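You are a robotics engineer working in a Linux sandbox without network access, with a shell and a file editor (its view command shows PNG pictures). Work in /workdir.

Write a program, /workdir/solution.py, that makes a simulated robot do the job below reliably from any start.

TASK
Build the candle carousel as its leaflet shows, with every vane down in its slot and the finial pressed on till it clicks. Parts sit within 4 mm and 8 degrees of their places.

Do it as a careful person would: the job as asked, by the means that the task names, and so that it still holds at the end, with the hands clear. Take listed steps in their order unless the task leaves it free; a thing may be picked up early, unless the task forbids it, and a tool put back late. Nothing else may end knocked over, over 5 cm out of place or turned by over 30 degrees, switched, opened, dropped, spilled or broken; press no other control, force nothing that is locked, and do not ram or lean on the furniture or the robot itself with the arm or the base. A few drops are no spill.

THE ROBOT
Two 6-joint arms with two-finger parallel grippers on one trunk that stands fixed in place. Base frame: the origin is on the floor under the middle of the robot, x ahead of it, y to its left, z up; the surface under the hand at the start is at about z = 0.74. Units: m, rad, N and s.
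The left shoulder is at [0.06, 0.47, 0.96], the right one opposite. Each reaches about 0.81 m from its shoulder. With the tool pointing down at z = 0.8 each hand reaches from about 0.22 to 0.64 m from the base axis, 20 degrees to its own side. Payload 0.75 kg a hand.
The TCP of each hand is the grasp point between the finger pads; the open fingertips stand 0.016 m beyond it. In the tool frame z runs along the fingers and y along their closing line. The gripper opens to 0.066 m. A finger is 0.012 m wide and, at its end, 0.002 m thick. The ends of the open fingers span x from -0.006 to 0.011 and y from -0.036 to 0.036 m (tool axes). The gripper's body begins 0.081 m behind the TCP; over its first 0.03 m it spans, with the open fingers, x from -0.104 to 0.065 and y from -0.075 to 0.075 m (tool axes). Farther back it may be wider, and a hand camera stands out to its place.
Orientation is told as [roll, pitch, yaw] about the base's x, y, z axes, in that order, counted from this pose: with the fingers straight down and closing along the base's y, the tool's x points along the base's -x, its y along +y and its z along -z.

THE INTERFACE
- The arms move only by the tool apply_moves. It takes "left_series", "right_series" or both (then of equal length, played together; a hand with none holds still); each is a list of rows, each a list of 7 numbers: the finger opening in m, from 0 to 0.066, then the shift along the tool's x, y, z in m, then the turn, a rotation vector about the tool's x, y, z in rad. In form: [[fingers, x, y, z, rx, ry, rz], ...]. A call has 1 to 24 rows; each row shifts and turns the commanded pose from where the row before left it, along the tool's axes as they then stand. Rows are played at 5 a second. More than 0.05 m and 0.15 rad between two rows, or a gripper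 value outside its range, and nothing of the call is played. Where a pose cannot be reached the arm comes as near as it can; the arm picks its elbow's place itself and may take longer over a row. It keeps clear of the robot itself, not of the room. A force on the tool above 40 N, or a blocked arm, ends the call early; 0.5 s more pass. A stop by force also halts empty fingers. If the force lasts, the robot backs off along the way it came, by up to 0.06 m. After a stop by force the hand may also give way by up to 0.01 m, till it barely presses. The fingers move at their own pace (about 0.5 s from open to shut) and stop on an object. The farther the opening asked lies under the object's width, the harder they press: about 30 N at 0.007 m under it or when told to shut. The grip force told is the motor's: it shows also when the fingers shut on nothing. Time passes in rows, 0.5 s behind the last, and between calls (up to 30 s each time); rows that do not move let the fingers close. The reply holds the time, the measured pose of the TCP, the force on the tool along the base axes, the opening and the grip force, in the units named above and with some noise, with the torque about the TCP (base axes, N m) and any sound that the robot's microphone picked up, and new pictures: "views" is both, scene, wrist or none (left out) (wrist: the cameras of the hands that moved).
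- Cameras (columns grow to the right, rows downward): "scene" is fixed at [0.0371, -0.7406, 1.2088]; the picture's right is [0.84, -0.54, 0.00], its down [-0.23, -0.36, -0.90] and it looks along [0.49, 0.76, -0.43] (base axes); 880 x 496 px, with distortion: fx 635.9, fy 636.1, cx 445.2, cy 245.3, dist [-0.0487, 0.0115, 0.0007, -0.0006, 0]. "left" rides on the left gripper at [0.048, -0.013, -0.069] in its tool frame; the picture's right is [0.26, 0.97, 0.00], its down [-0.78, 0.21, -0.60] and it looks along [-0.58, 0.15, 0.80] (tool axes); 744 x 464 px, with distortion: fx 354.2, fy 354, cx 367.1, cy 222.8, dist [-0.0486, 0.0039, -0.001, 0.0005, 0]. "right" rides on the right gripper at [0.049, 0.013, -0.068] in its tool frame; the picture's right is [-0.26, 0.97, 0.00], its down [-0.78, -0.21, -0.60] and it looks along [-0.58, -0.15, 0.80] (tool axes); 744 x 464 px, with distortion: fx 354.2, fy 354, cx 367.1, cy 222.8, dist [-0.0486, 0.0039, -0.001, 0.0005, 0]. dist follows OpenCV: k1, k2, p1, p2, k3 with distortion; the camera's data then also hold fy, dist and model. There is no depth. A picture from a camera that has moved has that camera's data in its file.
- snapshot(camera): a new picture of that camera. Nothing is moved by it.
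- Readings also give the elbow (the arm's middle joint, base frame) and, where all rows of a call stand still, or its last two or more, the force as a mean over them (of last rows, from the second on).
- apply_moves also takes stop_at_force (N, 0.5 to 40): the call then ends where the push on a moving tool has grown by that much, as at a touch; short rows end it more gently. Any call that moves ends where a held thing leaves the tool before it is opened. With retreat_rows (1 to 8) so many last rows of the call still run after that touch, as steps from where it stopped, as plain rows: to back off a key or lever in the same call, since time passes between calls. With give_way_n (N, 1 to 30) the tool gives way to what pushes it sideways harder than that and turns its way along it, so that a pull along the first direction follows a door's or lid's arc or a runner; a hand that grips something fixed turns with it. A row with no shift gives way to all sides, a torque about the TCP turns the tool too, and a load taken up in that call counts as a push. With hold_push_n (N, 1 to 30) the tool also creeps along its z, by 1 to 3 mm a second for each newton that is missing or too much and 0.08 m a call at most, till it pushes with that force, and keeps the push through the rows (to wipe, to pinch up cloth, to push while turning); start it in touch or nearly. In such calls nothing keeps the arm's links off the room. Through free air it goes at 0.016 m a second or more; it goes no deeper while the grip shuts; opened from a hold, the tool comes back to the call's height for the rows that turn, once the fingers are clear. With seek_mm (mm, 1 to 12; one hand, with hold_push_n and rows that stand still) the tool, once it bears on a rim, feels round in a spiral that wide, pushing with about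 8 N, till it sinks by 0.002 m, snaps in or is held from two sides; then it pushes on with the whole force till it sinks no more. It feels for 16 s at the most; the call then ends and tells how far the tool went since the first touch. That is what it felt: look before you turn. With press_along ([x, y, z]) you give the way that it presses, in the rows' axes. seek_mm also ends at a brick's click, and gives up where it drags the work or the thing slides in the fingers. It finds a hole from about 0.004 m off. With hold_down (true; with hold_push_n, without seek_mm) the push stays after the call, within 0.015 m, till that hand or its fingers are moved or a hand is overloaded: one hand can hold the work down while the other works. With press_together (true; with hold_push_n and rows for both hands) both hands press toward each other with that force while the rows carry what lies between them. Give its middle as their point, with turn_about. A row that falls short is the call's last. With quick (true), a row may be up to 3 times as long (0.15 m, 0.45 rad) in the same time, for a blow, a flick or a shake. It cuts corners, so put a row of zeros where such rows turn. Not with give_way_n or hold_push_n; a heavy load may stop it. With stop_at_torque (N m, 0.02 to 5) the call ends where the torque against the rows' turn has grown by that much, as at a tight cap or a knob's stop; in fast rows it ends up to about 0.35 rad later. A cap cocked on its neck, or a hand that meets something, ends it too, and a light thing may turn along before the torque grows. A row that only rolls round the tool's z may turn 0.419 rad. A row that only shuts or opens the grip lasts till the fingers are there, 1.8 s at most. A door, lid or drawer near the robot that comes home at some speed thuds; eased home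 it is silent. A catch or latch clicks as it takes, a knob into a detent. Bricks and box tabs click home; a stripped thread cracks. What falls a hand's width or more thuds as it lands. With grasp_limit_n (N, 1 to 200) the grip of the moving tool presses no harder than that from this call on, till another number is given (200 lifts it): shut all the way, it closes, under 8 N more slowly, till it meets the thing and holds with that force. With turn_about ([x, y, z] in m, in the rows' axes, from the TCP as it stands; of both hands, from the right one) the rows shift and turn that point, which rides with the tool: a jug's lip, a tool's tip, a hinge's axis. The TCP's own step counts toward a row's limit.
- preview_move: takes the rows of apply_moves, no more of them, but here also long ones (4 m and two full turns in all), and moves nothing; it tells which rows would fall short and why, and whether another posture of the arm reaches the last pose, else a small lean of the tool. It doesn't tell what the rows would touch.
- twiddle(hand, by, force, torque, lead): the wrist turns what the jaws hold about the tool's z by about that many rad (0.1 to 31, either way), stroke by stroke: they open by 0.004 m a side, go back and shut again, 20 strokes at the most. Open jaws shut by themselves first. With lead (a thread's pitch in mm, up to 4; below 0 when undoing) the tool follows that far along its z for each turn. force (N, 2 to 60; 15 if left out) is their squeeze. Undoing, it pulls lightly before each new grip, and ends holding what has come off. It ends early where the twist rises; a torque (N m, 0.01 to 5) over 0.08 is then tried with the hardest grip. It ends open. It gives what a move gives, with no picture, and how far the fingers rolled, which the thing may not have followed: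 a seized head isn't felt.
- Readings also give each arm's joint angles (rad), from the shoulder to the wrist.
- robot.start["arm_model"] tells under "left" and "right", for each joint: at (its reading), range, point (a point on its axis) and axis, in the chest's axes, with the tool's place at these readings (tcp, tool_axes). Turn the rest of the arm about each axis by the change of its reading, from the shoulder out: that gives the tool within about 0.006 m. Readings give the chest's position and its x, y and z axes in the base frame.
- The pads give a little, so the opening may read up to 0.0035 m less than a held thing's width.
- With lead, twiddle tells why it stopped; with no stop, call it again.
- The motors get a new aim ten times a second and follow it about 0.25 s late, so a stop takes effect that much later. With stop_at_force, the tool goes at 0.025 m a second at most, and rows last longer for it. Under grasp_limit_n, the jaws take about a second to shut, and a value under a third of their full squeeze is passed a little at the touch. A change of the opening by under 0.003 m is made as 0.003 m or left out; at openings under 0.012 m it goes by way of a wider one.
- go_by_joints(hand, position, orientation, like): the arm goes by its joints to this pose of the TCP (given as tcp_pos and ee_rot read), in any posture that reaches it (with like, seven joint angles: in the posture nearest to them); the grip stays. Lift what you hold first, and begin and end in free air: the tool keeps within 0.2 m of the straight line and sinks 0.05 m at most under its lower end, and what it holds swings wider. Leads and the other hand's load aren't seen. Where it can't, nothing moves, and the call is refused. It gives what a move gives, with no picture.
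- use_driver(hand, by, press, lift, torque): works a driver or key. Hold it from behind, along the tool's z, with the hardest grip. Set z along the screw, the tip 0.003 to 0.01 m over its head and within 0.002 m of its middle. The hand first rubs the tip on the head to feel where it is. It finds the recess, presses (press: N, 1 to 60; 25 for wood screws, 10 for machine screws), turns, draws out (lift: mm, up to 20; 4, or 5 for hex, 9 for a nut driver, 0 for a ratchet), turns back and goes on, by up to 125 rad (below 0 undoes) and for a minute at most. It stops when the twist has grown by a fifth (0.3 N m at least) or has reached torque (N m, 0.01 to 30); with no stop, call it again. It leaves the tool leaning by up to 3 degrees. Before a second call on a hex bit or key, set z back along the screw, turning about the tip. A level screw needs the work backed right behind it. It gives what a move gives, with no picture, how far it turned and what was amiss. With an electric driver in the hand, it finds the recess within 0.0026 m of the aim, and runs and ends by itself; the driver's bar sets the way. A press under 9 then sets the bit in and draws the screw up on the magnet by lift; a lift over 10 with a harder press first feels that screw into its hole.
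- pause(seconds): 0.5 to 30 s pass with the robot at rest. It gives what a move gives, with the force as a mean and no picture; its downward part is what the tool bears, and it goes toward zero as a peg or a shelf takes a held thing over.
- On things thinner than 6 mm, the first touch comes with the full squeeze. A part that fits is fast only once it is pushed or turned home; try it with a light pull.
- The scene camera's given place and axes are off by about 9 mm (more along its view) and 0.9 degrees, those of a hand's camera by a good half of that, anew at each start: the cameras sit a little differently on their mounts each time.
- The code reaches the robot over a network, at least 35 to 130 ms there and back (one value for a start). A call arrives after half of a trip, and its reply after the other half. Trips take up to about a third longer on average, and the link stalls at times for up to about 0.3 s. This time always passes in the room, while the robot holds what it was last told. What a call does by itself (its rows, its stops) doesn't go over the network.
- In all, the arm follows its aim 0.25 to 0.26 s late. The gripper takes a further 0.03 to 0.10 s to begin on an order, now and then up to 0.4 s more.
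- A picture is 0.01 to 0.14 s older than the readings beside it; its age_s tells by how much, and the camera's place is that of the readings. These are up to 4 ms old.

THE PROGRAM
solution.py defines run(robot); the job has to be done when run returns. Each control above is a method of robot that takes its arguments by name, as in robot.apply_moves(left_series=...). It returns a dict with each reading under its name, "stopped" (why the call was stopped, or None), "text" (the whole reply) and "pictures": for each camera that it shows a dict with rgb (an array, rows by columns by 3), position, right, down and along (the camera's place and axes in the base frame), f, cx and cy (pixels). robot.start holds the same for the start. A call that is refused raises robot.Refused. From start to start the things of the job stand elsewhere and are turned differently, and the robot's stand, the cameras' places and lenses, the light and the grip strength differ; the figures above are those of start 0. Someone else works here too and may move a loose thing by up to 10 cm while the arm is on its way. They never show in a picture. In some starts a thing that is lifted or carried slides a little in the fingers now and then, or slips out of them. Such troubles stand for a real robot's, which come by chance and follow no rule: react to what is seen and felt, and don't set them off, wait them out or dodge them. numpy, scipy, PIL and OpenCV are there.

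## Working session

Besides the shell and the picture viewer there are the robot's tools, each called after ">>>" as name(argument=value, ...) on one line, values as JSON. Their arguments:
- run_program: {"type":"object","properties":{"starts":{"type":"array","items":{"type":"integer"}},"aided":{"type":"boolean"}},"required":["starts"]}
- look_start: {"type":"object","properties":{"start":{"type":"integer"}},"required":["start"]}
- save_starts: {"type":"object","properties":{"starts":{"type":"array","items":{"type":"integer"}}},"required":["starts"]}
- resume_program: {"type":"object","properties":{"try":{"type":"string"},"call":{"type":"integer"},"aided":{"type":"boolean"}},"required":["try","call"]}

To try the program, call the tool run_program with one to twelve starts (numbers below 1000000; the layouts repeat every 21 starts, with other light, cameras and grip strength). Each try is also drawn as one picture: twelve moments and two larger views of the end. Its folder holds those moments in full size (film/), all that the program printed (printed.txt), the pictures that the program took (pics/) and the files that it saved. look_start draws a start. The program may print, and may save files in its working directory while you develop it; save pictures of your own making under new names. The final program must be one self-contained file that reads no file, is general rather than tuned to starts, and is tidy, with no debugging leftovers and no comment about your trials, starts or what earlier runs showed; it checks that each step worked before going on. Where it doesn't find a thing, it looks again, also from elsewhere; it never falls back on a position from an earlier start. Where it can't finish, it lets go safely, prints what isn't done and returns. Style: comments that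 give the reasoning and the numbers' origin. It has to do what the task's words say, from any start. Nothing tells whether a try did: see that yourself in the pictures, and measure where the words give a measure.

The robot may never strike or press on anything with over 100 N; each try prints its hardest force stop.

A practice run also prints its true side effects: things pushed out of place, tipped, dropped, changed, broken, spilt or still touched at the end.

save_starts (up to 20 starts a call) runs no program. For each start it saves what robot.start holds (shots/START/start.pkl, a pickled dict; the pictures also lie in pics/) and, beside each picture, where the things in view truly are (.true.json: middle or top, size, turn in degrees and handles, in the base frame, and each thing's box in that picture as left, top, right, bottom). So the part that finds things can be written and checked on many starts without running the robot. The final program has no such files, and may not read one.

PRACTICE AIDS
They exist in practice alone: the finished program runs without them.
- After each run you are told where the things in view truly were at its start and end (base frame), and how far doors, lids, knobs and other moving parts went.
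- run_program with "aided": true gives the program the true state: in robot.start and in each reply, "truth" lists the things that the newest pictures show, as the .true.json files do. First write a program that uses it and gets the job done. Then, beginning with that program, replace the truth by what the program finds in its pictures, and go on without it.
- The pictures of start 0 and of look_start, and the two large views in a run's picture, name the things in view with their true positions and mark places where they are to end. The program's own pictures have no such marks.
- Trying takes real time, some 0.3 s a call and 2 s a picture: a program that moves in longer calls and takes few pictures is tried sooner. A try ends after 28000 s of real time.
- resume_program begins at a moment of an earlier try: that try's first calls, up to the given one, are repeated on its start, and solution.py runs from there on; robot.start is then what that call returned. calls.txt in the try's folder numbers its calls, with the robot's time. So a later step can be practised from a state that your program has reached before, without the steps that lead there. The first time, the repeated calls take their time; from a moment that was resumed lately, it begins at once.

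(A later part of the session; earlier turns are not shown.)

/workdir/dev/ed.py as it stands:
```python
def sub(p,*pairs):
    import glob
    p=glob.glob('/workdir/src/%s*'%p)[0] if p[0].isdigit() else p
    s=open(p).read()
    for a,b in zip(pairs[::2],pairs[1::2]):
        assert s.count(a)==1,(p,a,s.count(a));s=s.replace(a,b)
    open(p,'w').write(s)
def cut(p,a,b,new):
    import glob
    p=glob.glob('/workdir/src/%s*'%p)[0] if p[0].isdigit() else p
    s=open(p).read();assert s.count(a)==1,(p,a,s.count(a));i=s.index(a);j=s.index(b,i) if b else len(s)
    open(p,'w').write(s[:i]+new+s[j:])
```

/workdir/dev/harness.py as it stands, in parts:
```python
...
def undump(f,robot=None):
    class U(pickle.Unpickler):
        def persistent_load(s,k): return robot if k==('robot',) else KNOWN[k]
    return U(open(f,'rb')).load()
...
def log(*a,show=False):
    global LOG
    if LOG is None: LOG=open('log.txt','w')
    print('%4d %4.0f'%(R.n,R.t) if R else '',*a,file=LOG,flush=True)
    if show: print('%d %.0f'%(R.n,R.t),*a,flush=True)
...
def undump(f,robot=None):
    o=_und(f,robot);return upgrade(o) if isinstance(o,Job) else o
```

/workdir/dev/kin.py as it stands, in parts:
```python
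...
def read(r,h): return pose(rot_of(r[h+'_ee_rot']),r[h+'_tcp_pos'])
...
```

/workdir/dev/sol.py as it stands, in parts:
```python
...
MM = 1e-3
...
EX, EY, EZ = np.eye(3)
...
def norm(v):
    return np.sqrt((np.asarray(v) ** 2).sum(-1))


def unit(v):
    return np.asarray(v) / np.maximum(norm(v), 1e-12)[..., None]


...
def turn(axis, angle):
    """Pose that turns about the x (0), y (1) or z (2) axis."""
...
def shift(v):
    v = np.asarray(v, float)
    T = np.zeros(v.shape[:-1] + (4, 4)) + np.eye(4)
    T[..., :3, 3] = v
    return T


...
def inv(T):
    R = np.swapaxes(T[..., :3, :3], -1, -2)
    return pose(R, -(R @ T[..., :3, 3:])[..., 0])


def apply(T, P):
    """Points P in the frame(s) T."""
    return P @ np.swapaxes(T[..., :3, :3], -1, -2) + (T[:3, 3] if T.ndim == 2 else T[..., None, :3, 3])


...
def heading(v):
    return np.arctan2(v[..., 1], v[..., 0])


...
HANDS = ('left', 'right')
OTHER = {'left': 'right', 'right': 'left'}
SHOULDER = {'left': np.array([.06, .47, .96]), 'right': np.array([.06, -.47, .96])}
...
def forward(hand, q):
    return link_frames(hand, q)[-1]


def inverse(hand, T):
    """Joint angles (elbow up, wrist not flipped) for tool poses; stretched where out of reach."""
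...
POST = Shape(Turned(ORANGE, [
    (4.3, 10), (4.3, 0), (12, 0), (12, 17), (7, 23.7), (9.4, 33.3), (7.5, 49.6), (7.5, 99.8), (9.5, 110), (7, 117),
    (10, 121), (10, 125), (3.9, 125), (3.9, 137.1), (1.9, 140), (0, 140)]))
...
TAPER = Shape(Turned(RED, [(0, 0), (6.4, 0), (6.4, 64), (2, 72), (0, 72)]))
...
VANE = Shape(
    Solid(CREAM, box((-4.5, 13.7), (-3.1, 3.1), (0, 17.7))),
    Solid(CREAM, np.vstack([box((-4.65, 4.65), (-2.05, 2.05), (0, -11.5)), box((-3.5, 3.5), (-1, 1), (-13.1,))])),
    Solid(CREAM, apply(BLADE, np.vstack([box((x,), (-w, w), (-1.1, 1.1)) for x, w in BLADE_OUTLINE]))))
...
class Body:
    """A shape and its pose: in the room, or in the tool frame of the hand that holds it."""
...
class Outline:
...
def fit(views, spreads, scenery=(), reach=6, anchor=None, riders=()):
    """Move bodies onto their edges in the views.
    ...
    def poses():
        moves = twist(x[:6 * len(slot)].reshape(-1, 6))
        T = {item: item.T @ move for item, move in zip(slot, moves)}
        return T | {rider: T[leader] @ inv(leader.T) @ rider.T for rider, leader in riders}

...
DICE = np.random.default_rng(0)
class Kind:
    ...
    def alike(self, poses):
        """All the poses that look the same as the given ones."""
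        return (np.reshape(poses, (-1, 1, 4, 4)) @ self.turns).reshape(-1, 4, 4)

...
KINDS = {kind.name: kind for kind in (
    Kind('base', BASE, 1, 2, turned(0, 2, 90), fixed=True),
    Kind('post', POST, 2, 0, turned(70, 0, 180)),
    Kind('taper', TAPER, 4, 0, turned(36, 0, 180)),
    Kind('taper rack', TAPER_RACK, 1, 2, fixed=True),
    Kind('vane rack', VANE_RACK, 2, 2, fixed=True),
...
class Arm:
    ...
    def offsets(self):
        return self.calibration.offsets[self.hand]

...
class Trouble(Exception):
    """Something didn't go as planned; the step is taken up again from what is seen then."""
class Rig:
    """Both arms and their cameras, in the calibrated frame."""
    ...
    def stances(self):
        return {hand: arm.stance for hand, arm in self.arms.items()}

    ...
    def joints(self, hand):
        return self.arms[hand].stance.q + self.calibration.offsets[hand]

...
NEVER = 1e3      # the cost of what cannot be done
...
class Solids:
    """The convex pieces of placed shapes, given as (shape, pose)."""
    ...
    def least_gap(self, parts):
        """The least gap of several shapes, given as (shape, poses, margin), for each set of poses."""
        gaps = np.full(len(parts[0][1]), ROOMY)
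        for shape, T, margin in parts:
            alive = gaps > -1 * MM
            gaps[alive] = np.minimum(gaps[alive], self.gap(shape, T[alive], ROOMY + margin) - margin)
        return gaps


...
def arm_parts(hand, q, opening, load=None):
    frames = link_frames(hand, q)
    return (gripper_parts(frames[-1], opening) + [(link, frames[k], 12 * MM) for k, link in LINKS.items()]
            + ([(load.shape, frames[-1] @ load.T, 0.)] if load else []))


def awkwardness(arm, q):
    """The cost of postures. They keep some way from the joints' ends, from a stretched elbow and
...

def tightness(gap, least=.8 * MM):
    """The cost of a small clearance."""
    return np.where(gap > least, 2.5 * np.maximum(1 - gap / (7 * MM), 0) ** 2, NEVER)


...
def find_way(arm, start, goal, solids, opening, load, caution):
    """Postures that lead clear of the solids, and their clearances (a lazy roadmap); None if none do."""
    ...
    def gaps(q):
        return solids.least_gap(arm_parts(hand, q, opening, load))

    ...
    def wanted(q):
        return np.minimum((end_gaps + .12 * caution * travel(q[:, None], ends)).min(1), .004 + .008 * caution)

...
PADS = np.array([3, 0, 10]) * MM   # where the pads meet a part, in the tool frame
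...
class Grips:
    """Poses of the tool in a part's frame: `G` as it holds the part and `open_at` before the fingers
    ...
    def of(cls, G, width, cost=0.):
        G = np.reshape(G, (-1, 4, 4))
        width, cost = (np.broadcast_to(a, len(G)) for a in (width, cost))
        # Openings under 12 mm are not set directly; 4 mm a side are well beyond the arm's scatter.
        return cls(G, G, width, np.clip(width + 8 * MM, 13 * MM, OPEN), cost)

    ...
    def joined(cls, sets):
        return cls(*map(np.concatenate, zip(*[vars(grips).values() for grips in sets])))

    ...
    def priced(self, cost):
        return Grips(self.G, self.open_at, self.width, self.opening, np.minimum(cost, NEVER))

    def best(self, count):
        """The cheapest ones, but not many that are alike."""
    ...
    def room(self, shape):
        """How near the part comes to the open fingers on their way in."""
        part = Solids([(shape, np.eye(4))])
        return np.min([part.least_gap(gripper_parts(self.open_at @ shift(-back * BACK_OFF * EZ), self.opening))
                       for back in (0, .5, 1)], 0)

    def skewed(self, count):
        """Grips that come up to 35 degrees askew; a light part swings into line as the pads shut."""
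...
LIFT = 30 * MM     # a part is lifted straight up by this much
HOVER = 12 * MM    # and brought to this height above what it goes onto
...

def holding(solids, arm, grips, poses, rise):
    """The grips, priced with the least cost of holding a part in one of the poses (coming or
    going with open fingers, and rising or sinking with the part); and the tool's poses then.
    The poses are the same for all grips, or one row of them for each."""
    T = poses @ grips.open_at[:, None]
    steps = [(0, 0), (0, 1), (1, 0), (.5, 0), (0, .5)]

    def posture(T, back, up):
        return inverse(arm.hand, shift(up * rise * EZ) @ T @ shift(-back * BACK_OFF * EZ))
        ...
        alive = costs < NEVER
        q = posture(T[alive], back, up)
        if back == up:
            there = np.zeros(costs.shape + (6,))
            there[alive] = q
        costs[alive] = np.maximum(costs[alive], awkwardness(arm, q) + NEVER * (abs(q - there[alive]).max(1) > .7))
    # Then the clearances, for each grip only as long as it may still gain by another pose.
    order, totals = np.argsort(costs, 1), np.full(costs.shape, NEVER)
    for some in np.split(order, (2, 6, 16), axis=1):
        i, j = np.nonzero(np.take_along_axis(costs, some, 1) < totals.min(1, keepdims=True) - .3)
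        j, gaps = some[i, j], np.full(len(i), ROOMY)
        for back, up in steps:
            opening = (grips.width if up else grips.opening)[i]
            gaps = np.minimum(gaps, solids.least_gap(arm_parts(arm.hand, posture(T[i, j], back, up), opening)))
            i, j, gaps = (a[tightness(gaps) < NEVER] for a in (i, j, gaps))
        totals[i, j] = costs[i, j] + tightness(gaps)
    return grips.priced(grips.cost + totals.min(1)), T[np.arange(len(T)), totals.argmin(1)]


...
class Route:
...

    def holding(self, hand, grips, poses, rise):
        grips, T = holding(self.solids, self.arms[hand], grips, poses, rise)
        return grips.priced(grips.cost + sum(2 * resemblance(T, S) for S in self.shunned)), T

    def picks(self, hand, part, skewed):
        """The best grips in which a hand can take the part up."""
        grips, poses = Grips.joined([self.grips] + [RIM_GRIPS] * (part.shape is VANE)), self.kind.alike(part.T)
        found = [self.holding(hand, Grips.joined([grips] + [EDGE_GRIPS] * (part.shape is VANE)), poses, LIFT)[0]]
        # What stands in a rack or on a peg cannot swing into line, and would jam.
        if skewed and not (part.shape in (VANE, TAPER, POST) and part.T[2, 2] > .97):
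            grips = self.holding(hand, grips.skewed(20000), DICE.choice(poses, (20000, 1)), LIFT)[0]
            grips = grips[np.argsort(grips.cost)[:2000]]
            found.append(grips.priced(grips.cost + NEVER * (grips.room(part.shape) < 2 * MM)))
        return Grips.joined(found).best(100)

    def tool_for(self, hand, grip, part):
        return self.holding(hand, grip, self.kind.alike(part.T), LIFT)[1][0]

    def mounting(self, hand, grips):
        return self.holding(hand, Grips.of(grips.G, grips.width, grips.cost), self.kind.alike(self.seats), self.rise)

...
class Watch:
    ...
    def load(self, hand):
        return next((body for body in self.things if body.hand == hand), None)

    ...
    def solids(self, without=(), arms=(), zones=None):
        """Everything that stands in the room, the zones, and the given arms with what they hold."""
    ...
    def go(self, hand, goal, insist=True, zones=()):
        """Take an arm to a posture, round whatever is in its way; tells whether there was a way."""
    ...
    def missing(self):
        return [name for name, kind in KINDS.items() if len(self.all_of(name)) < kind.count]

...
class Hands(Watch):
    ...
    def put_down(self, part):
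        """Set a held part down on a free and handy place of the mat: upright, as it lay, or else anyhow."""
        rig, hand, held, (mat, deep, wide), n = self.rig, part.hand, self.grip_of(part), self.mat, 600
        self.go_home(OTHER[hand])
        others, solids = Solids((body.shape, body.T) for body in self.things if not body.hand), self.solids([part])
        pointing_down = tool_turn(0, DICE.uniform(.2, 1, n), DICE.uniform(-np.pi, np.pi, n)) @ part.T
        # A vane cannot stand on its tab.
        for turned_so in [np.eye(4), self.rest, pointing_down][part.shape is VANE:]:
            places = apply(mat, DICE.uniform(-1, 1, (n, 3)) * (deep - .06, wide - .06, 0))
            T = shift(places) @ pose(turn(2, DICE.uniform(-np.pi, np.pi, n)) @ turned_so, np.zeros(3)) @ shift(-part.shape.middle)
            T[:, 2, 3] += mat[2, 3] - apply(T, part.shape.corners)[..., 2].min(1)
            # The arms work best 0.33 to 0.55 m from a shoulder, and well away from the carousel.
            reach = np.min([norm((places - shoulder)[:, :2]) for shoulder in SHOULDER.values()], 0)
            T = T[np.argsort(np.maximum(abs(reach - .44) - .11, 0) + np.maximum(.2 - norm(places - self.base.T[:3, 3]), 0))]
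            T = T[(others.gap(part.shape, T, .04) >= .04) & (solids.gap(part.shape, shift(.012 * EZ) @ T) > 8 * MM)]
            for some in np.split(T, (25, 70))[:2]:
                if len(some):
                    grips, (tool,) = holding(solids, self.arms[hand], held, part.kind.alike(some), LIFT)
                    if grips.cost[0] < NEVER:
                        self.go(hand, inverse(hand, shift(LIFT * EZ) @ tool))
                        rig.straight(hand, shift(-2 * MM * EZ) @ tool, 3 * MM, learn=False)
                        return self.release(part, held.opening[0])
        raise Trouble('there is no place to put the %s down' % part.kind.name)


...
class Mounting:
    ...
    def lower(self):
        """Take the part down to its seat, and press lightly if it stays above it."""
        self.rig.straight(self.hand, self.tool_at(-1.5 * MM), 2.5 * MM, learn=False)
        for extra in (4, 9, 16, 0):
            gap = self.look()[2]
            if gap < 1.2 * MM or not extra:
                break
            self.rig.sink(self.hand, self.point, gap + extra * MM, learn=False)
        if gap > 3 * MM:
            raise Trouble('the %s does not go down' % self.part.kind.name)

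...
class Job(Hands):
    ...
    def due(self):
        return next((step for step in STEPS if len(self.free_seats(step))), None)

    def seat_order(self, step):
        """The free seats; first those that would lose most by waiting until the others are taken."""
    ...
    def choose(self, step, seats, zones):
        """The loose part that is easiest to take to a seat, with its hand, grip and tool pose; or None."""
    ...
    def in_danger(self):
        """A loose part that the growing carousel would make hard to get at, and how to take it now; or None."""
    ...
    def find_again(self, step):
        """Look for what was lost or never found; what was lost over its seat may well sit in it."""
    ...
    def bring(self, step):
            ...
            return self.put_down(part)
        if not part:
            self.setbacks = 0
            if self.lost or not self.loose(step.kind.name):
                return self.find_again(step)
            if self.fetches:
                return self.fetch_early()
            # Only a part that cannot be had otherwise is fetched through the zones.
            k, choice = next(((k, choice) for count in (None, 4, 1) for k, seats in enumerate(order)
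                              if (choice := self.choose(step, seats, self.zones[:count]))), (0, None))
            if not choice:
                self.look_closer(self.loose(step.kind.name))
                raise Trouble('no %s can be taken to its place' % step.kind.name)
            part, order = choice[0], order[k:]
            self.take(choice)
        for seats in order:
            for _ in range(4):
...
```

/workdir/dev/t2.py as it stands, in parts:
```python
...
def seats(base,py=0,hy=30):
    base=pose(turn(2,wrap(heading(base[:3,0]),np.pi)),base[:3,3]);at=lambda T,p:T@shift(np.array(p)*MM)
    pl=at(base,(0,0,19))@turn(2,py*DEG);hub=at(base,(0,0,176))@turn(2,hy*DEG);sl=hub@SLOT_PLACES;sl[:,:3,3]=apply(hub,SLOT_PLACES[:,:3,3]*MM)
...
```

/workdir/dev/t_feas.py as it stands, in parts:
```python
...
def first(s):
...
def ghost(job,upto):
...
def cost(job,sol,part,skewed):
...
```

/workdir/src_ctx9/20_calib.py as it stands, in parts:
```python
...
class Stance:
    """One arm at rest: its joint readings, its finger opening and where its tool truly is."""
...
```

```bash
cd /workdir && cat > dev/t_h.py <<'E'
from t_feas import *
job=first(19);st=STEPS[4]
placed,gone,P=ghost(job,4)
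seat=P['base']@st.seats[3]
rest=[(b.shape,b.T) for b in [job.base]+job.around+job.zones]
names={id(k.shape):n for n,k in KINDS.items()}
def tool(x):
    az,roll,z,d=x.T
    return seat@shift(np.outer(z,EZ))@turn(2,az)@turn(1,roll)@shift(-np.outer(d,EZ)-PADS*EX)
def score(hand,sol,x,high,hover):
    arm=job.arms[hand];T=tool(x)
    q=[inverse(hand,shift(up*EZ)@T@shift(-b*BACK_OFF*EZ)) for b,up in ((0,high),(0,.012+hover),(1,high))]
    ok=np.max([awkwardness(arm,v) for v in q],0)<NEVER;s=np.full(len(x),-9.)
    if ok.any(): s[ok]=np.min([sol.least_gap(arm_parts(hand,v[ok],np.full(ok.sum(),o))) for v,o in zip(q,(.0178,.0128,.0178))],0)
    return s,q
lo,hi=np.array([-np.pi,-np.pi,.03,.009]),np.array([np.pi,np.pi,.061,.0125])
for spin in (0,60):
  pl=[(sh,P['platter']@turn(2,spin*DEG)@inv(P['platter'])@T if sh is TREE else T) for sh,T in placed];sol=Solids(pl+rest)
  for hand in HANDS:
    for off,high,hover in ((0,0,.012),(-.02,0,.012),(.02,0,.012),(-.02,.006,.007)):
        job.arms[hand].offsets[1]=off
        x=DICE.uniform(lo,hi,(40000,4));s,_=score(hand,sol,x,high,hover)
        for it in range(5):
            top=x[np.argsort(-s)[:30]];x=np.clip(np.vstack([top,top[DICE.integers(30,size=1500)]+DICE.normal(size=(1500,4))*(.05,.06,.004,.001)/(1+it*.4)]),lo,hi);s,q=score(hand,sol,x,high,hover)
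        k=s.argmax();t=tool(x)[k]
        lim=sorted((Solids([p]).gap(sh,T)[0]-m,names.get(id(p[0])),i,j) for p in pl for j,(v,o) in enumerate(zip(q,(.0178,.0128,.0178))) for i,(sh,T,m) in enumerate(arm_parts(hand,v[k:k+1],np.array([o]))))[:3] if s[k]>-1 else []
        print(spin,hand,off,high,'gap %.1f az %.0f tilt %.0f z %.0f d %.0f'%(s[k]*1e3,heading(t[:3,2])/DEG,np.arccos(-t[2,2])/DEG,*x[k,2:]*1e3),(q[0][k]-job.arms[hand].offsets)*100,[('%.1f'%(a*1e3),*b) for a,*b in lim],flush=True)
E
./py dev/t_h.py
```

```text
0 left 0 0 gap -1.1 az -74 tilt 50 z 34 d 11 [ -44.9   99.6  106.5 -106.3   71.8 -159. ] [('-11.8', 'post', 2, 0), ('-9.7', 'beam', 2, 0), ('-9.3', 'beam', 2, 1)]
0 left -0.02 0 gap -1.2 az -26 tilt 80 z 55 d 11 [-71.3  96.7 151.7 269.8  75.1  29.4] [('-8.3', 'beam', 2, 1), ('-8.1', 'beam', 2, 0), ('-7.5', 'tree', 2, 2)]
0 left 0.02 0 gap -1.1 az -24 tilt 92 z 58 d 12 [-73.4 104.1 145.9 270.7 103.2  26.7] [('-9.8', 'beam', 2, 1), ('-8.6', 'platter', 2, 0), ('-8.1', 'tree', 2, 2)]
0 left -0.02 0.006 gap -1.0 az -28 tilt 69 z 39 d 12 [ -69.1   89.6  150.5  264.7   47.6 -276.9] [('-9.9', 'beam', 2, 0), ('-9.9', 'beam', 2, 2), ('-9.6', 'tree', 2, 0)]
0 right 0 0 gap 2.0 az 65 tilt 80 z 59 d 12 [  65.4  121.3   85.2  216.4   50.8 -227.4] [('2.0', 'beam', 0, 1), ('2.0', 'post', 0, 1), ('3.3', 'post', 0, 0)]
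0 right -0.02 0 gap 0.4 az 67 tilt 71 z 61 d 12 [  64.7  121.3   77.6  167.8   45.3 -181.7] [('0.4', 'beam', 0, 1), ('0.4', 'beam', 2, 0), ('1.8', 'post', 0, 0)]
0 right 0.02 0 gap 4.0 az 66 tilt 78 z 51 d 12 [  64.8  121.4   81.5  206.    50.5 -218.3] [('4.0', 'beam', 3, 0), ('4.0', 'beam', 3, 1), ('4.0', 'beam', 3, 2)]
0 right -0.02 0.006 gap 2.2 az 65 tilt 79 z 61 d 12 [  65.1  121.4   85.3  209.7   50.4 -221.1] [('2.2', 'post', 0, 0), ('2.3', 'beam', 0, 1), ('2.9', 'post', 0, 1)]
60 left 0 0 gap -1.0 az -8 tilt 49 z 30 d 12 [ -77.2   94.4  116.4  103.1   56.  -141.6] [('-9.9', 'beam', 2, 0), ('-8.1', 'beam', 2, 2), ('-7.9', 'beam', 2, 1)]
60 left -0.02 0 gap -1.1 az -28 tilt 70 z 41 d 9 [-69.1  93.  149.3 267.5  50.8  34.4] [('-9.8', 'beam', 2, 1), ('-8.6', 'beam', 2, 0), ('-8.2', 'beam', 2, 2)]
60 left 0.02 0 gap -1.1 az -23 tilt 66 z 41 d 11 [ -72.2   86.7  145.3  231.9   44.5 -250.8] [('-10.0', 'beam', 2, 0), ('-9.7', 'beam', 2, 2), ('-9.4', 'tree', 2, 0)]
60 left -0.02 0.006 gap -1.1 az -28 tilt 70 z 43 d 9 [-69.1  91.2 150.  266.6  49.9  35.4] [('-9.3', 'beam', 2, 1), ('-9.0', 'beam', 2, 2), ('-8.6', 'beam', 2, 0)]
60 right 0 0 gap 2.0 az 65 tilt 76 z 51 d 12 [  65.5  121.4   82.9  202.    46.2 -213.9] [('2.0', 'beam', 0, 1), ('2.0', 'post', 0, 1), ('2.2', 'post', 0, 0)]
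60 right -0.02 0 gap 0.4 az 67 tilt 71 z 60 d 12 [  64.7  121.4   77.6  168.1   45.5 -182. ] [('0.4', 'beam', 0, 1), ('0.4', 'beam', 2, 0), ('1.9', 'post', 0, 0)]
60 right 0.02 0 gap 4.1 az 66 tilt 77 z 50 d 12 [  64.6  121.4   80.2  199.6   49.6 -212.3] [('4.0', 'beam', 3, 0), ('4.0', 'beam', 3, 1), ('4.0', 'beam', 3, 2)]
60 right -0.02 0.006 gap 2.1 az 65 tilt 79 z 61 d 12 [  65.   121.3   85.2  209.1   50.2 -220.5] [('2.1', 'post', 0, 0), ('2.2', 'beam', 0, 1), ('2.9', 'post', 0, 1)]
```

```bash
cd /workdir && cat > /tmp/e.py <<'E'
from ed import sub,cut
sub('70','alive = gaps > -1 * MM','alive = gaps > -4 * MM','''def tightness(gap, least=.8 * MM):
    """The cost of a small clearance."""
    return np.where(gap > least, 2.5 * np.maximum(1 - gap / (7 * MM), 0) ** 2, NEVER)''','''def tightness(gap, brush=0.):
    """The cost of a small clearance. At a high price, it may fall short of the least by `brush`."""
    lack = .8 * MM - gap
    return np.where(lack < brush, 2.5 * np.maximum(1 - gap / (7 * MM), 0) ** 2 + 4 * (lack > 0), NEVER)''')
sub('80','def holding(solids, arm, grips, poses, rise):','def holding(solids, arm, grips, poses, rise, brush=0.):',
 'a[tightness(gaps) < NEVER]','a[tightness(gaps, brush) < NEVER]','costs[i, j] + tightness(gaps)','costs[i, j] + tightness(gaps, brush)',
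 '''    def holding(self, hand, grips, poses, rise):
        grips, T = holding(self.solids, self.arms[hand], grips, poses, rise)''','''    def holding(self, hand, grips, *where):
        grips, T = holding(self.solids, self.arms[hand], grips, *where)''',
 '''        return self.holding(hand, Grips.of(grips.G, grips.width, grips.cost), self.kind.alike(self.seats), self.rise)''',
 '''        # A cup behind the frame may lie at the end of the reach; there a finger may brush a post, which stands firm.
        return self.holding(hand, Grips.of(grips.G, grips.width, grips.cost), self.kind.alike(self.seats), self.rise,
                            3.5 * MM * (self.kind.shape is TAPER))''')
cut('80','''        if skewed and not (part.shape''','''    def tool_for''','''        for _ in range(4 * (skewed and not (part.shape in (VANE, TAPER, POST) and part.T[2, 2] > .97))):
            tried = self.holding(hand, grips.skewed(20000), DICE.choice(poses, (20000, 1)), LIFT)[0]
            tried = tried[np.argsort(tried.cost)[:np.clip((tried.cost < NEVER).sum(), 1, 2000)]]
            found.append(tried.priced(tried.cost + NEVER * (tried.room(part.shape) < 2 * MM)))
            if found[-1].cost.min() < 3.5 or tried.cost.min() >= NEVER:
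                break
        return Grips.joined(found).best(100)

''')
sub('90','for count in (None, 4, 1)','for count in (None, 4, 0)','''        if gap > 3 * MM:
            raise Trouble('the %s does not go down\'''','''        # A taper that is well in its cup slides down the rest by itself.
        if gap > (7 if self.part.shape is TAPER else 3) * MM:
            raise Trouble('the %s does not go down\'''')
E
PYTHONPATH=dev python /tmp/e.py && cat > dev/t_way.py <<'E'
from harness import *
import sol
class Stop(Exception): pass
def nofollow(s,paths,**k): raise Stop
Rig.follow=nofollow
for f in sys.argv[1:]:
    job=undump('/workdir/runs/'+f);step=job.due();part=job.load('left') or job.load('right')
    hand=part.hand;arm=job.arms[hand];T=shift((step.entries[0]+HOVER)*EZ)@job.trying;goal=inverse(hand,T);start=job.rig.joints(hand)
    sol_=job.solids((),[OTHER[hand]]);ends=np.array([start,goal])
    print(f,part.kind.name,hand,start,goal,'gaps',sol_.least_gap(arm_parts(hand,ends,arm.stance.opening,part))*1e3,'tcp',job.rig.tool(hand)[:3,3]*1e3,T[:3,3]*1e3)
    for c in (1,.6,.35):
        out=[]
        for k in range(4):
            t=time.time();w=find_way(arm,start,goal,sol_,arm.stance.opening,part,c);out.append('%s %.1fs'%(len(w[0]) if w else '-',time.time()-t))
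        print('   ',c,out,flush=True)
E
ls runs/024_start13/tr_0936.pkl runs/024_start17/tr_1686.pkl runs/024_start19/tr_0096.pkl runs/024_start20/tr_0965.pkl; ./py dev/t_way.py 024_start13/tr_0936.pkl 024_start17/tr_1686.pkl 024_start19/tr_0096.pkl 024_start20/tr_0965.pkl
```

```text
runs/024_start13/tr_0936.pkl
runs/024_start17/tr_1686.pkl
runs/024_start19/tr_0096.pkl
runs/024_start20/tr_0965.pkl
024_start13/tr_0936.pkl vane left [-1.3  0.9  1.1  1.2  1.   2.7] [-0.4  0.8  1.1 -1.2  1.3 -0.2] gaps [16.   7.1] tcp [403.2 -54.7 855.7] [533.  105.4 980. ]
    1 ['- 5.9s', '- 5.3s', '- 5.5s', '- 5.2s']
    0.6 ['- 4.8s', '- 5.3s', '- 5.2s', '- 5.3s']
    0.35 ['- 5.1s', '- 4.8s', '- 6.4s', '130 0.6s']
024_start17/tr_1686.pkl vane right [ 1.   0.8  1.2 -1.6  0.4 -0.5] [0.3 1.1 1.2 2.1 1.6 2.2] gaps [16.   7.7] tcp [479.4  85.  927. ] [ 563.7 -118.2  965.3]
    1 ['- 7.2s', '- 6.1s', '- 7.1s', '- 6.5s']
    0.6 ['- 7.2s', '- 6.3s', '- 5.3s', '- 6.6s']
    0.35 ['- 6.4s', '- 7.5s', '- 6.9s', '- 5.9s']
024_start19/tr_0096.pkl tree left [-0.7  1.   1.2 -0.9  1.4  2.2] [-0.3  1.1  0.9 -1.   1.2  1.8] gaps [ 8.1 11.9] tcp [319.6  19.2 804.9] [572.4 135.5 818.7]
    1 ['- 1.9s', '73 0.1s', '67 0.1s', '69 0.2s']
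    0.6 ['- 1.9s', '- 2.1s', '- 1.8s', '71 0.2s']
    0.35 ['67 0.2s', '60 1.5s', '- 1.8s', '73 0.2s']
024_start20/tr_0965.pkl vane right [ 1.1  1.   0.9 -1.4  0.5 -2.6] [ 0.3  0.7  1.6  1.8  1.3 -1.2] gaps [16.   6.2] tcp [440.7 142.4 847.2] [ 504.4 -115.   979. ]
    1 ['- 6.0s', '- 6.3s', '- 6.1s', '- 6.2s']
    0.6 ['- 6.6s', '- 6.0s', '- 6.3s', '- 7.1s']
    0.35 ['- 7.1s', '142 1.1s', '- 7.5s', '- 7.4s']
```

```bash
cd /workdir && cat > /tmp/e.py <<'E'
from ed import sub,cut
cut('70','def travel(a, b)','def find_way','''LEVERS = np.array([.5, .55, .45, .2, .22, .13])


def travel(a, b):
    """About how far the hand goes between postures, from each joint's usual lever."""
    return norm((b - a) * LEVERS)


''')
cut('70','    def leg(a, b):','def paced','''    def leg(a, b):
        q = np.linspace(a, b, int(travel(a, b) / .008) + 2)[1:]
        gap = gaps(q)
        return q, gap, q[gap < wanted(q)]

    legs = {(0, 1): leg(start, goal)}
    if not len(legs[0, 1][2]):
        return legs[0, 1][:2]
    nodes = ends
    for count in (120, 300):
        along = np.clip(DICE.uniform(-.6, 1.6, (count, 1)), 0, 1)
        T = forward(hand, start + along * (goal - start) + DICE.normal(size=(count, 6)) * DICE.random((count, 1)) ** 3
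                    * (.25, .1, .1, .6, .4, .6))
        # Ways mostly open upwards, towards the shoulder, or back along the fingers; often in just one of these.
        back, up, out = np.maximum(DICE.uniform(-.5, 1, (3, count, 1)), 0) ** 1.5
        away = back * unit(SHOULDER[hand] - T[:, :3, 3]) * (.2, .2, 0) + .25 * up * EZ - .08 * out * T[:, :3, 2]
        q = np.vstack([HOME[hand], inverse(hand, shift(away) @ T)])
        q = q[awkwardness(arm, q) < NEVER]
        if load and count < 300:
            # A load had best not be carried back beyond the table's edge, where it could fall to the floor.
            q = q[forward(hand, q)[:, 0, 3] > min(.36, *forward(hand, ends)[:, 0, 3])]
        nodes = np.vstack([nodes, q[gaps(q) >= wanted(q)]])
        lengths = travel(nodes[:, None], nodes) + 1e-6
        costs = lengths + .04

        def give_up(a, b):
            """Drop a blocked leg, and put off those that pass near the place where it was blocked."""
            blocked = legs[a, b][2]
            d = travel(nodes, blocked[len(blocked) // 2])
            ahead = np.clip((d[:, None] ** 2 - d ** 2) / lengths / 2 + lengths / 2, 0, lengths)
            aside = d[:, None] ** 2 + ahead * (ahead - lengths - (d[:, None] ** 2 - d ** 2) / lengths)
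            costs[:] += .1 * np.exp(-aside / .07 ** 2)
            costs[a, b] = np.inf

        for a, b in [ab for ab in legs if len(legs[ab][2])]:
            give_up(a, b)
        for _ in range(count):
            before, chain = csgraph.dijkstra(costs, indices=0, return_predecessors=True)[1], [1]
            while chain[0] > 0:
                chain.insert(0, before[chain[0]])
            if chain[0] < 0:
                break
            for a, b in zip(chain, chain[1:]):
                if (a, b) not in legs:
                    legs[a, b] = leg(nodes[a], nodes[b])
                if len(legs[a, b][2]):
                    give_up(a, b)
                    break
            else:
                return [np.concatenate([legs[ab][k] for ab in zip(chain, chain[1:])]) for k in (0, 1)]
    return None


''')
E
PYTHONPATH=dev python /tmp/e.py && ./py dev/t_way.py 024_start13/tr_0936.pkl 024_start17/tr_1686.pkl 024_start19/tr_0096.pkl 024_start20/tr_0965.pkl
```

```text
024_start13/tr_0936.pkl vane left [-1.3  0.9  1.1  1.2  1.   2.7] [-0.4  0.8  1.1 -1.2  1.3 -0.2] gaps [16.   7.1] tcp [403.2 -54.7 855.7] [533.  105.4 980. ]
    1 ['169 0.6s', '151 1.4s', '142 0.3s', '141 1.3s']
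    0.6 ['146 0.3s', '151 0.4s', '160 0.3s', '148 0.2s']
    0.35 ['153 0.4s', '145 0.2s', '141 0.3s', '164 0.4s']
024_start17/tr_1686.pkl vane right [ 1.   0.8  1.2 -1.6  0.4 -0.5] [0.3 1.1 1.2 2.1 1.6 2.2] gaps [16.   7.7] tcp [479.4  85.  927. ] [ 563.7 -118.2  965.3]
    1 ['197 0.8s', '182 1.2s', '184 0.5s', '193 0.8s']
    0.6 ['205 0.9s', '181 0.7s', '169 0.5s', '187 1.0s']
    0.35 ['169 0.7s', '172 0.7s', '178 0.6s', '183 1.0s']
024_start19/tr_0096.pkl tree left [-0.7  1.   1.2 -0.9  1.4  2.2] [-0.3  1.1  0.9 -1.   1.2  1.8] gaps [ 8.1 11.9] tcp [319.6  19.2 804.9] [572.4 135.5 818.7]
    1 ['112 0.1s', '75 0.1s', '112 0.1s', '109 0.1s']
    0.6 ['107 0.1s', '72 0.1s', '82 0.1s', '83 0.1s']
    0.35 ['69 0.1s', '78 0.1s', '90 0.1s', '81 0.1s']
024_start20/tr_0965.pkl vane right [ 1.1  1.   0.9 -1.4  0.5 -2.6] [ 0.3  0.7  1.6  1.8  1.3 -1.2] gaps [16.   6.2] tcp [440.7 142.4 847.2] [ 504.4 -115.   979. ]
    1 ['162 0.4s', '185 0.6s', '158 0.9s', '197 1.5s']
    0.6 ['181 0.8s', '202 0.9s', '226 1.0s', '185 0.7s']
    0.35 ['163 0.4s', '181 0.8s', '152 0.3s', '151 0.6s']
```

```bash
cd /workdir && cat > /tmp/e.py <<'E'
from ed import sub,cut
cut('70','            ahead = np.clip((d[:, None]','            costs[a, b] = np.inf','''            foot = ((d[:, None] ** 2 - d ** 2) / lengths + lengths) / 2
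            nearest = np.clip(foot, 0, lengths)
            costs[:] += .1 * np.exp(-(d[:, None] ** 2 + nearest * (nearest - 2 * foot)) / .07 ** 2)
''')
E
PYTHONPATH=dev python /tmp/e.py; grep -B4 "tree is not where" runs/02[2-4]_start*/log.txt | grep "fit" | cut -c1-130 | head -20; cat > dev/t_h.py <<'E'
from harness import *
import re,sol
rows=[]
for d in sorted(glob.glob('/workdir/runs/024_start*')):
    L=open(d+'/log.txt').read().splitlines()
    for i,l in enumerate(L):
        m=re.match(r' *(\d+) +\d+ +fit (\w) 1 tree ([\d.]+)/(\d+) \[',l)
        if m and 'fit' in L[i-1] and 'tree' in L[i-1]:
            views,bodies,things,st,b0,spreads=undump(d+'/m_%04d.pkl'%int(m[1]));b=bodies[0]
            if b.hand or len(bodies)>1: continue
            b.T=b0[b];fit(views,spreads,things,4,views[-1].stances[views[-1].hand])
            rows.append((float(m[3]),int(m[4]),round(b.match,2),int(b.points),d[-2:],m[1]))
rows.sort();print(len(rows));print(*rows[:14],sep='\n');print(np.median([r[0] for r in rows]),np.median([r[2] for r in rows]))
E
./py dev/t_h.py
```

```text
runs/022_start1/log.txt- 249  669    fit l 1 tree 0.48/129 [-0.3  0.5  0.4  1.5 -0.4  0. ]
runs/022_start1/log.txt- 249  669    fit l 1 tree 0.52/130 [-0.1 -0.2 -0.   0.2 -0.  -0. ]
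runs/022_start1/log.txt- 456 1246    fit l 1 tree 0.52/129 [ 0.3 -0.   1.5 -0.8 -0.3  0. ]
runs/022_start1/log.txt- 456 1246    fit l 1 tree 0.54/126 [-0.   0.  -0.4 -0.1 -0.  -0. ]
runs/024_start10/log.txt- 117  294    fit r 1 tree 0.55/122 [-0.  -0.1 -0.3  0.1  0.3 -0. ]
runs/024_start10/log.txt- 117  294    fit r 1 tree 0.53/120 [ 0. -0. -0. -0.  0. -0.]
runs/024_start11/log.txt- 155  385    fit r 1 tree 0.46/131 [-0.6 -0.4  0.4 -1.2  1.8 -0. ]
runs/024_start11/log.txt- 155  385    fit r 1 tree 0.53/132 [ 0.1  0.   0.  -0.1  0.2 -0. ]
runs/024_start14/log.txt- 119  294    fit r 1 tree 0.53/129 [ 0.1  0.6  0.3  1.9 -0.5 -0. ]
runs/024_start14/log.txt- 119  294    fit r 1 tree 0.54/129 [ 0.  -0.  -0.1  0.1 -0.   0. ]
runs/024_start16/log.txt- 139  347    fit r 1 tree 0.56/117 [-0.4  1.2 -0.4 -0.4  0.2 -0. ]
runs/024_start16/log.txt- 139  347    fit r 1 tree 0.53/116 [-0.   0.  -0.1 -0.   0.  -0. ]
runs/024_start16/log.txt- 161  405    fit r 1 tree 0.52/127 [ 0.9 -0.2  0.8 -1.2 -1.9  0. ]
runs/024_start16/log.txt- 161  405    fit r 1 tree 0.55/129 [-0.  -0.1 -0.1 -0.1 -0.   0. ]
runs/024_start16/log.txt- 226  584    fit r 1 tree 0.52/130 [ 0.   1.   0.6  2.  -0.6 -0. ]
runs/024_start16/log.txt- 226  584    fit r 1 tree 0.54/127 [ 0.   0.1 -0.1  0.  -0.   0. ]
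69
(0.53, 116, np.float64(0.96), 61, '16', '139')
(0.53, 120, np.float64(0.98), 64, '10', '117')
(0.53, 132, np.float64(0.97), 66, '11', '155')
(0.54, 127, np.float64(0.99), 67, '16', '226')
(0.54, 129, np.float64(1.0), 66, '14', '119')
(0.55, 129, np.float64(1.0), 66, '16', '161')
(0.56, 114, np.float64(0.93), 61, '12', '123')
(0.56, 116, np.float64(0.96), 64, '14', '82')
(0.56, 130, np.float64(0.84), 67, '16', '248')
(0.57, 114, np.float64(0.91), 63, '17', '1228')
(0.57, 115, np.float64(0.94), 64, '10', '83')
(0.58, 112, np.float64(0.86), 65, '11', '115')
(0.59, 117, np.float64(0.97), 63, '11', '179')
(0.6, 120, np.float64(0.92), 65, '11', '113')
0.84 0.95
```

```bash
cd /workdir && grep -n "self\.x\b\|self\.sd\b" src/20_calib.py; cat > dev/t_h.py <<'E'
from t_feas import *
def tele(s,paths,**k):
    for h,p in paths.items():
        a=s.arms[h];q=p[-1]-a.offsets;a.stance=Stance(h,q,a.stance.opening,s.calibration.tool(h,q));print('  move',h,len(p),a.stance.T[:3,3]*1e3)
Rig.follow=tele
class Stop(Exception): pass
def look(s,*h): raise Stop
Rig.look=look
Rig.fingers=lambda s,h,o,**k:None
import harness
class RR: n=0;t=0
harness.R=RR;harness.LOG=open('/dev/null','w');harness.checkpoint=lambda *a:None
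job=undump(sorted(glob.glob('/workdir/runs/024_start17/tr_*.pkl'))[0]);print(job.missing(),[job.rig.tool(h)[:3,3]*1e3 for h in HANDS])
try: job.find_again(job.due())
except Stop: pass
job=first(13);t=time.time();c=job.in_danger();print(time.time()-t);part,hand,grip,T=c
job.go(hand,inverse(hand,shift(.03*EZ)@T));job.rest=part.T;part.T,part.hand=inv(grip.G[0]),hand
job.arms[hand].stance.opening=grip.width[0]-.001;t=time.time();job.put_down(part);print(time.time()-t,job.lost[-1].middle*1e3)
job=first(19)
placed,gone,P=ghost(job,4)
for b in list(job.things):
    if b.kind.name in gone: job.things.remove(b)
for sh,T in placed:
    k=next(k for k in KINDS.values() if k.shape is sh);b=Body(sh,T,None,k);job.things.append(b);job.mounted[b]=job.base
st=job.due();t=time.time();order=job.seat_order(st);print(st.kind.name,order[:,0,:3,3]*1e3,time.time()-t)
c=job.choose(st,order[0],job.zones);print(c[1],c[2].cost,time.time()-t)
E
./py dev/t_h.py
```

```text
189:        self.cloud, self.x, self.sd = X[sure], x, np.sqrt(np.diag(np.linalg.inv(H)))
['platter'] [array([ 388.6,  470.1, 1147.2]), array([ 577.9, -395.6,  955.2])]
  move left 27 [ 418.2 -115.7  976.5]
8.67902684211731
  move left 29 [636.8  41.8 805. ]Traceback (most recent call last):
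  File "/workdir/dev/t_h.py", line 18, in <module>
    job.arms[hand].stance.opening=grip.width[0]-.001;t=time.time();job.put_down(part);print(time.time()-t,job.lost[-1].middle*1e3)
                                                                   ~~~~~~~~~~~~^^^^^^
  File "/workdir/dev/harness.py", line 43, in <lambda>
    orig=getattr(cls,name);setattr(cls,name,lambda self,*a,**k:f(orig,self,*a,**k))
                                                               ~^^^^^^^^^^^^^^^^^^
  File "/workdir/dev/harness.py", line 88, in _
    log(' put down',part.kind.name,part.hand);return orig(s,part)
                                                     ~~~~^^^^^^^^
  File "/workdir/dev/sol.py", line 2357, in put_down
    raise Trouble('there is no place to put the %s down' % part.kind.name)
sol.Trouble: there is no place to put the vane down
```

```bash
cd /workdir && sed -i 's/self.cloud, self.x, self.sd = X\[sure\], x, np.sqrt(np.diag(np.linalg.inv(H)))/self.cloud = X[sure]/' src/20_calib.py && sed -n 176,190p src/20_calib.py; grep -n "def tool_turn" -A6 src/10_geom.py; cat > dev/t_h2.py <<'E'
from t_feas import *
import sol
job=first(13);c=job.in_danger();part,hand,grip,T=c
print(grip.G[0].round(2).tolist(),grip.width,apply(grip.G[0],PADS)*1e3)
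part.T,part.hand,job.rest=inv(grip.G[0]),hand,part.T
job.arms[hand].stance.opening=grip.width[0]-.001
oh=sol.holding
def h(solids,arm,held,poses,rise):
    T=poses@held.G[0];q=inverse(arm.hand,T);a=awkwardness(arm,q)<NEVER
    g=solids.least_gap(arm_parts(arm.hand,q,np.full(len(q),held.opening[0])))
    print(len(poses),'reach',a.sum(),'gaps',np.sort(g[a])[::-1][:8]*1e3,'z',T[a,2,3][:5]*1e3);return oh(solids,arm,held,poses,rise)
sol.holding=h
import harness
class RR: n=0;t=0
harness.R=RR;harness.LOG=open('/dev/null','w')
job.go_home=lambda h:None
job.put_down(part)
E
./py dev/t_h2.py 2>&1 | cut -c1-200 | grep -v "^ "
```

```text
                S[6 * i:6 * i + 6, 6 * i:6 * i + 6] += U
            g = summed(vi, n_views, JCw @ miss[..., None]).ravel() - (BV @ gX).sum(0)[:, 0]
            H = M.T @ S @ M + np.diag(spread ** -2)
            dx = -np.linalg.solve(H, M.T @ g + x / spread ** 2)
            X -= (V @ (gX + (M @ dx @ B)[..., None]))[..., 0]
            x += dx
            T, M = cameras()
        for k, h in zip((0, 12), HANDS):
            self.offsets[h], self.eyes[h] = x[k:k + 6], eyes[h] @ twist(x[k + 6:k + 12])
        for view, camera in zip(views, T):
            view.stances[view.hand].T = camera @ inv(self.eyes[view.hand])
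        good = norm(miss) < 1.5
        sure = (np.bincount(pi, good, n_points) >= 3) & (np.einsum('nii->n', V) < (4 * MM) ** 2)
        self.cloud = X[sure]
        return np.bincount(vi, good, n_views)
188:def tool_turn(azimuth, tilt, roll=0.):
189-    """Tool orientation: pointing down, then tilted up towards the azimuth and rolled."""
190-    return turn(2, azimuth) @ turn(1, -np.asarray(tilt)) @ POINTING_DOWN @ turn(2, roll)
[[-1.0, 0.0, 0.0, 0.07], [0.0, -0.47, 0.88, -0.02], [0.0, 0.88, 0.47, 0.0], [0.0, 0.0, 0.0, 1.0]] [0.] [ 70.  -10.6   6.3]
Traceback (most recent call last):
sol.Trouble: there is no place to put the vane down
```

```bash
cd /workdir && grep -n "\.adjust(" src/*.py dev/harness.py; cat > /tmp/e.py <<'E'
from ed import sub,cut
sub('20','        return np.bincount(vi, good, n_views)\n','')
cut('87','            # The arms work best','            for some in np.split','''            # The arms work best 0.33 to 0.55 m from a shoulder, well away from the carousel and from other parts.
            reach = np.min([norm((places - shoulder)[:, :2]) for shoulder in SHOULDER.values()], 0)
            gaps = others.gap(part.shape, T, .04)
            costs = np.maximum(abs(reach - .44) - .11, 0) + np.maximum(.2 - norm(places - self.base.T[:3, 3]), 0) - 3 * gaps
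            free = (gaps > .012) & (solids.gap(part.shape, shift(.012 * EZ) @ T) > 8 * MM)
            # Should the fingers stick out below it, the part has to drop the last few millimetres.
            T = shift(drop * EZ) @ T[free][np.argsort(costs[free])]
''')
sub('87','''        for turned_so in [np.eye(4), self.rest, pointing_down][part.shape is VANE:]:''',
'''        for drop, turned_so in itertools.product((0, 7 * MM), [np.eye(4), self.rest, pointing_down][part.shape is VANE:]):''','self.mat, 600','self.mat, 1500',
'(deep - .06, wide - .06, 0)','(deep - .05, wide - .05, 0)','np.split(T, (25, 70))[:2]','np.split(T, (25, 100))[:2]')
E
PYTHONPATH=dev python /tmp/e.py; ./py dev/t_h.py 2>&1 | tail -8 | cut -c1-200
```

```text
src/85_watch.py:131:        rig.calibration.adjust(views, feature_tracks(views))
  move left 18 [554.8 324.5 782.9]
  move left 9 [542.8 322.6 804.7]
0.3605635166168213 [544.5 351.  758.4]
taper [[ 59.4  59.4  18. ]
 [ 59.4 -59.4  18. ]
 [-59.4  59.4  18. ]
 [-59.4 -59.4  18. ]] 20.00492525100708
left [0.2] 21.953286170959473
```

```bash
cd /workdir
./py -c "import harness" && cp dev/main_solution.py solution.py && cat solution.py
```

```text
import sys;sys.path.insert(0,'/workdir/dev')
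from harness import *
def run(robot):
    job,resumed=start(robot);STATE['most']=12;STATE['quiet']=True
    def f():
        if not resumed: job.survey()
        job.build();job.finish()
    guarded(f)
    log('mounted',len(job.mounted)-1,'troubles',STATE.get('t',0),show=True)
```

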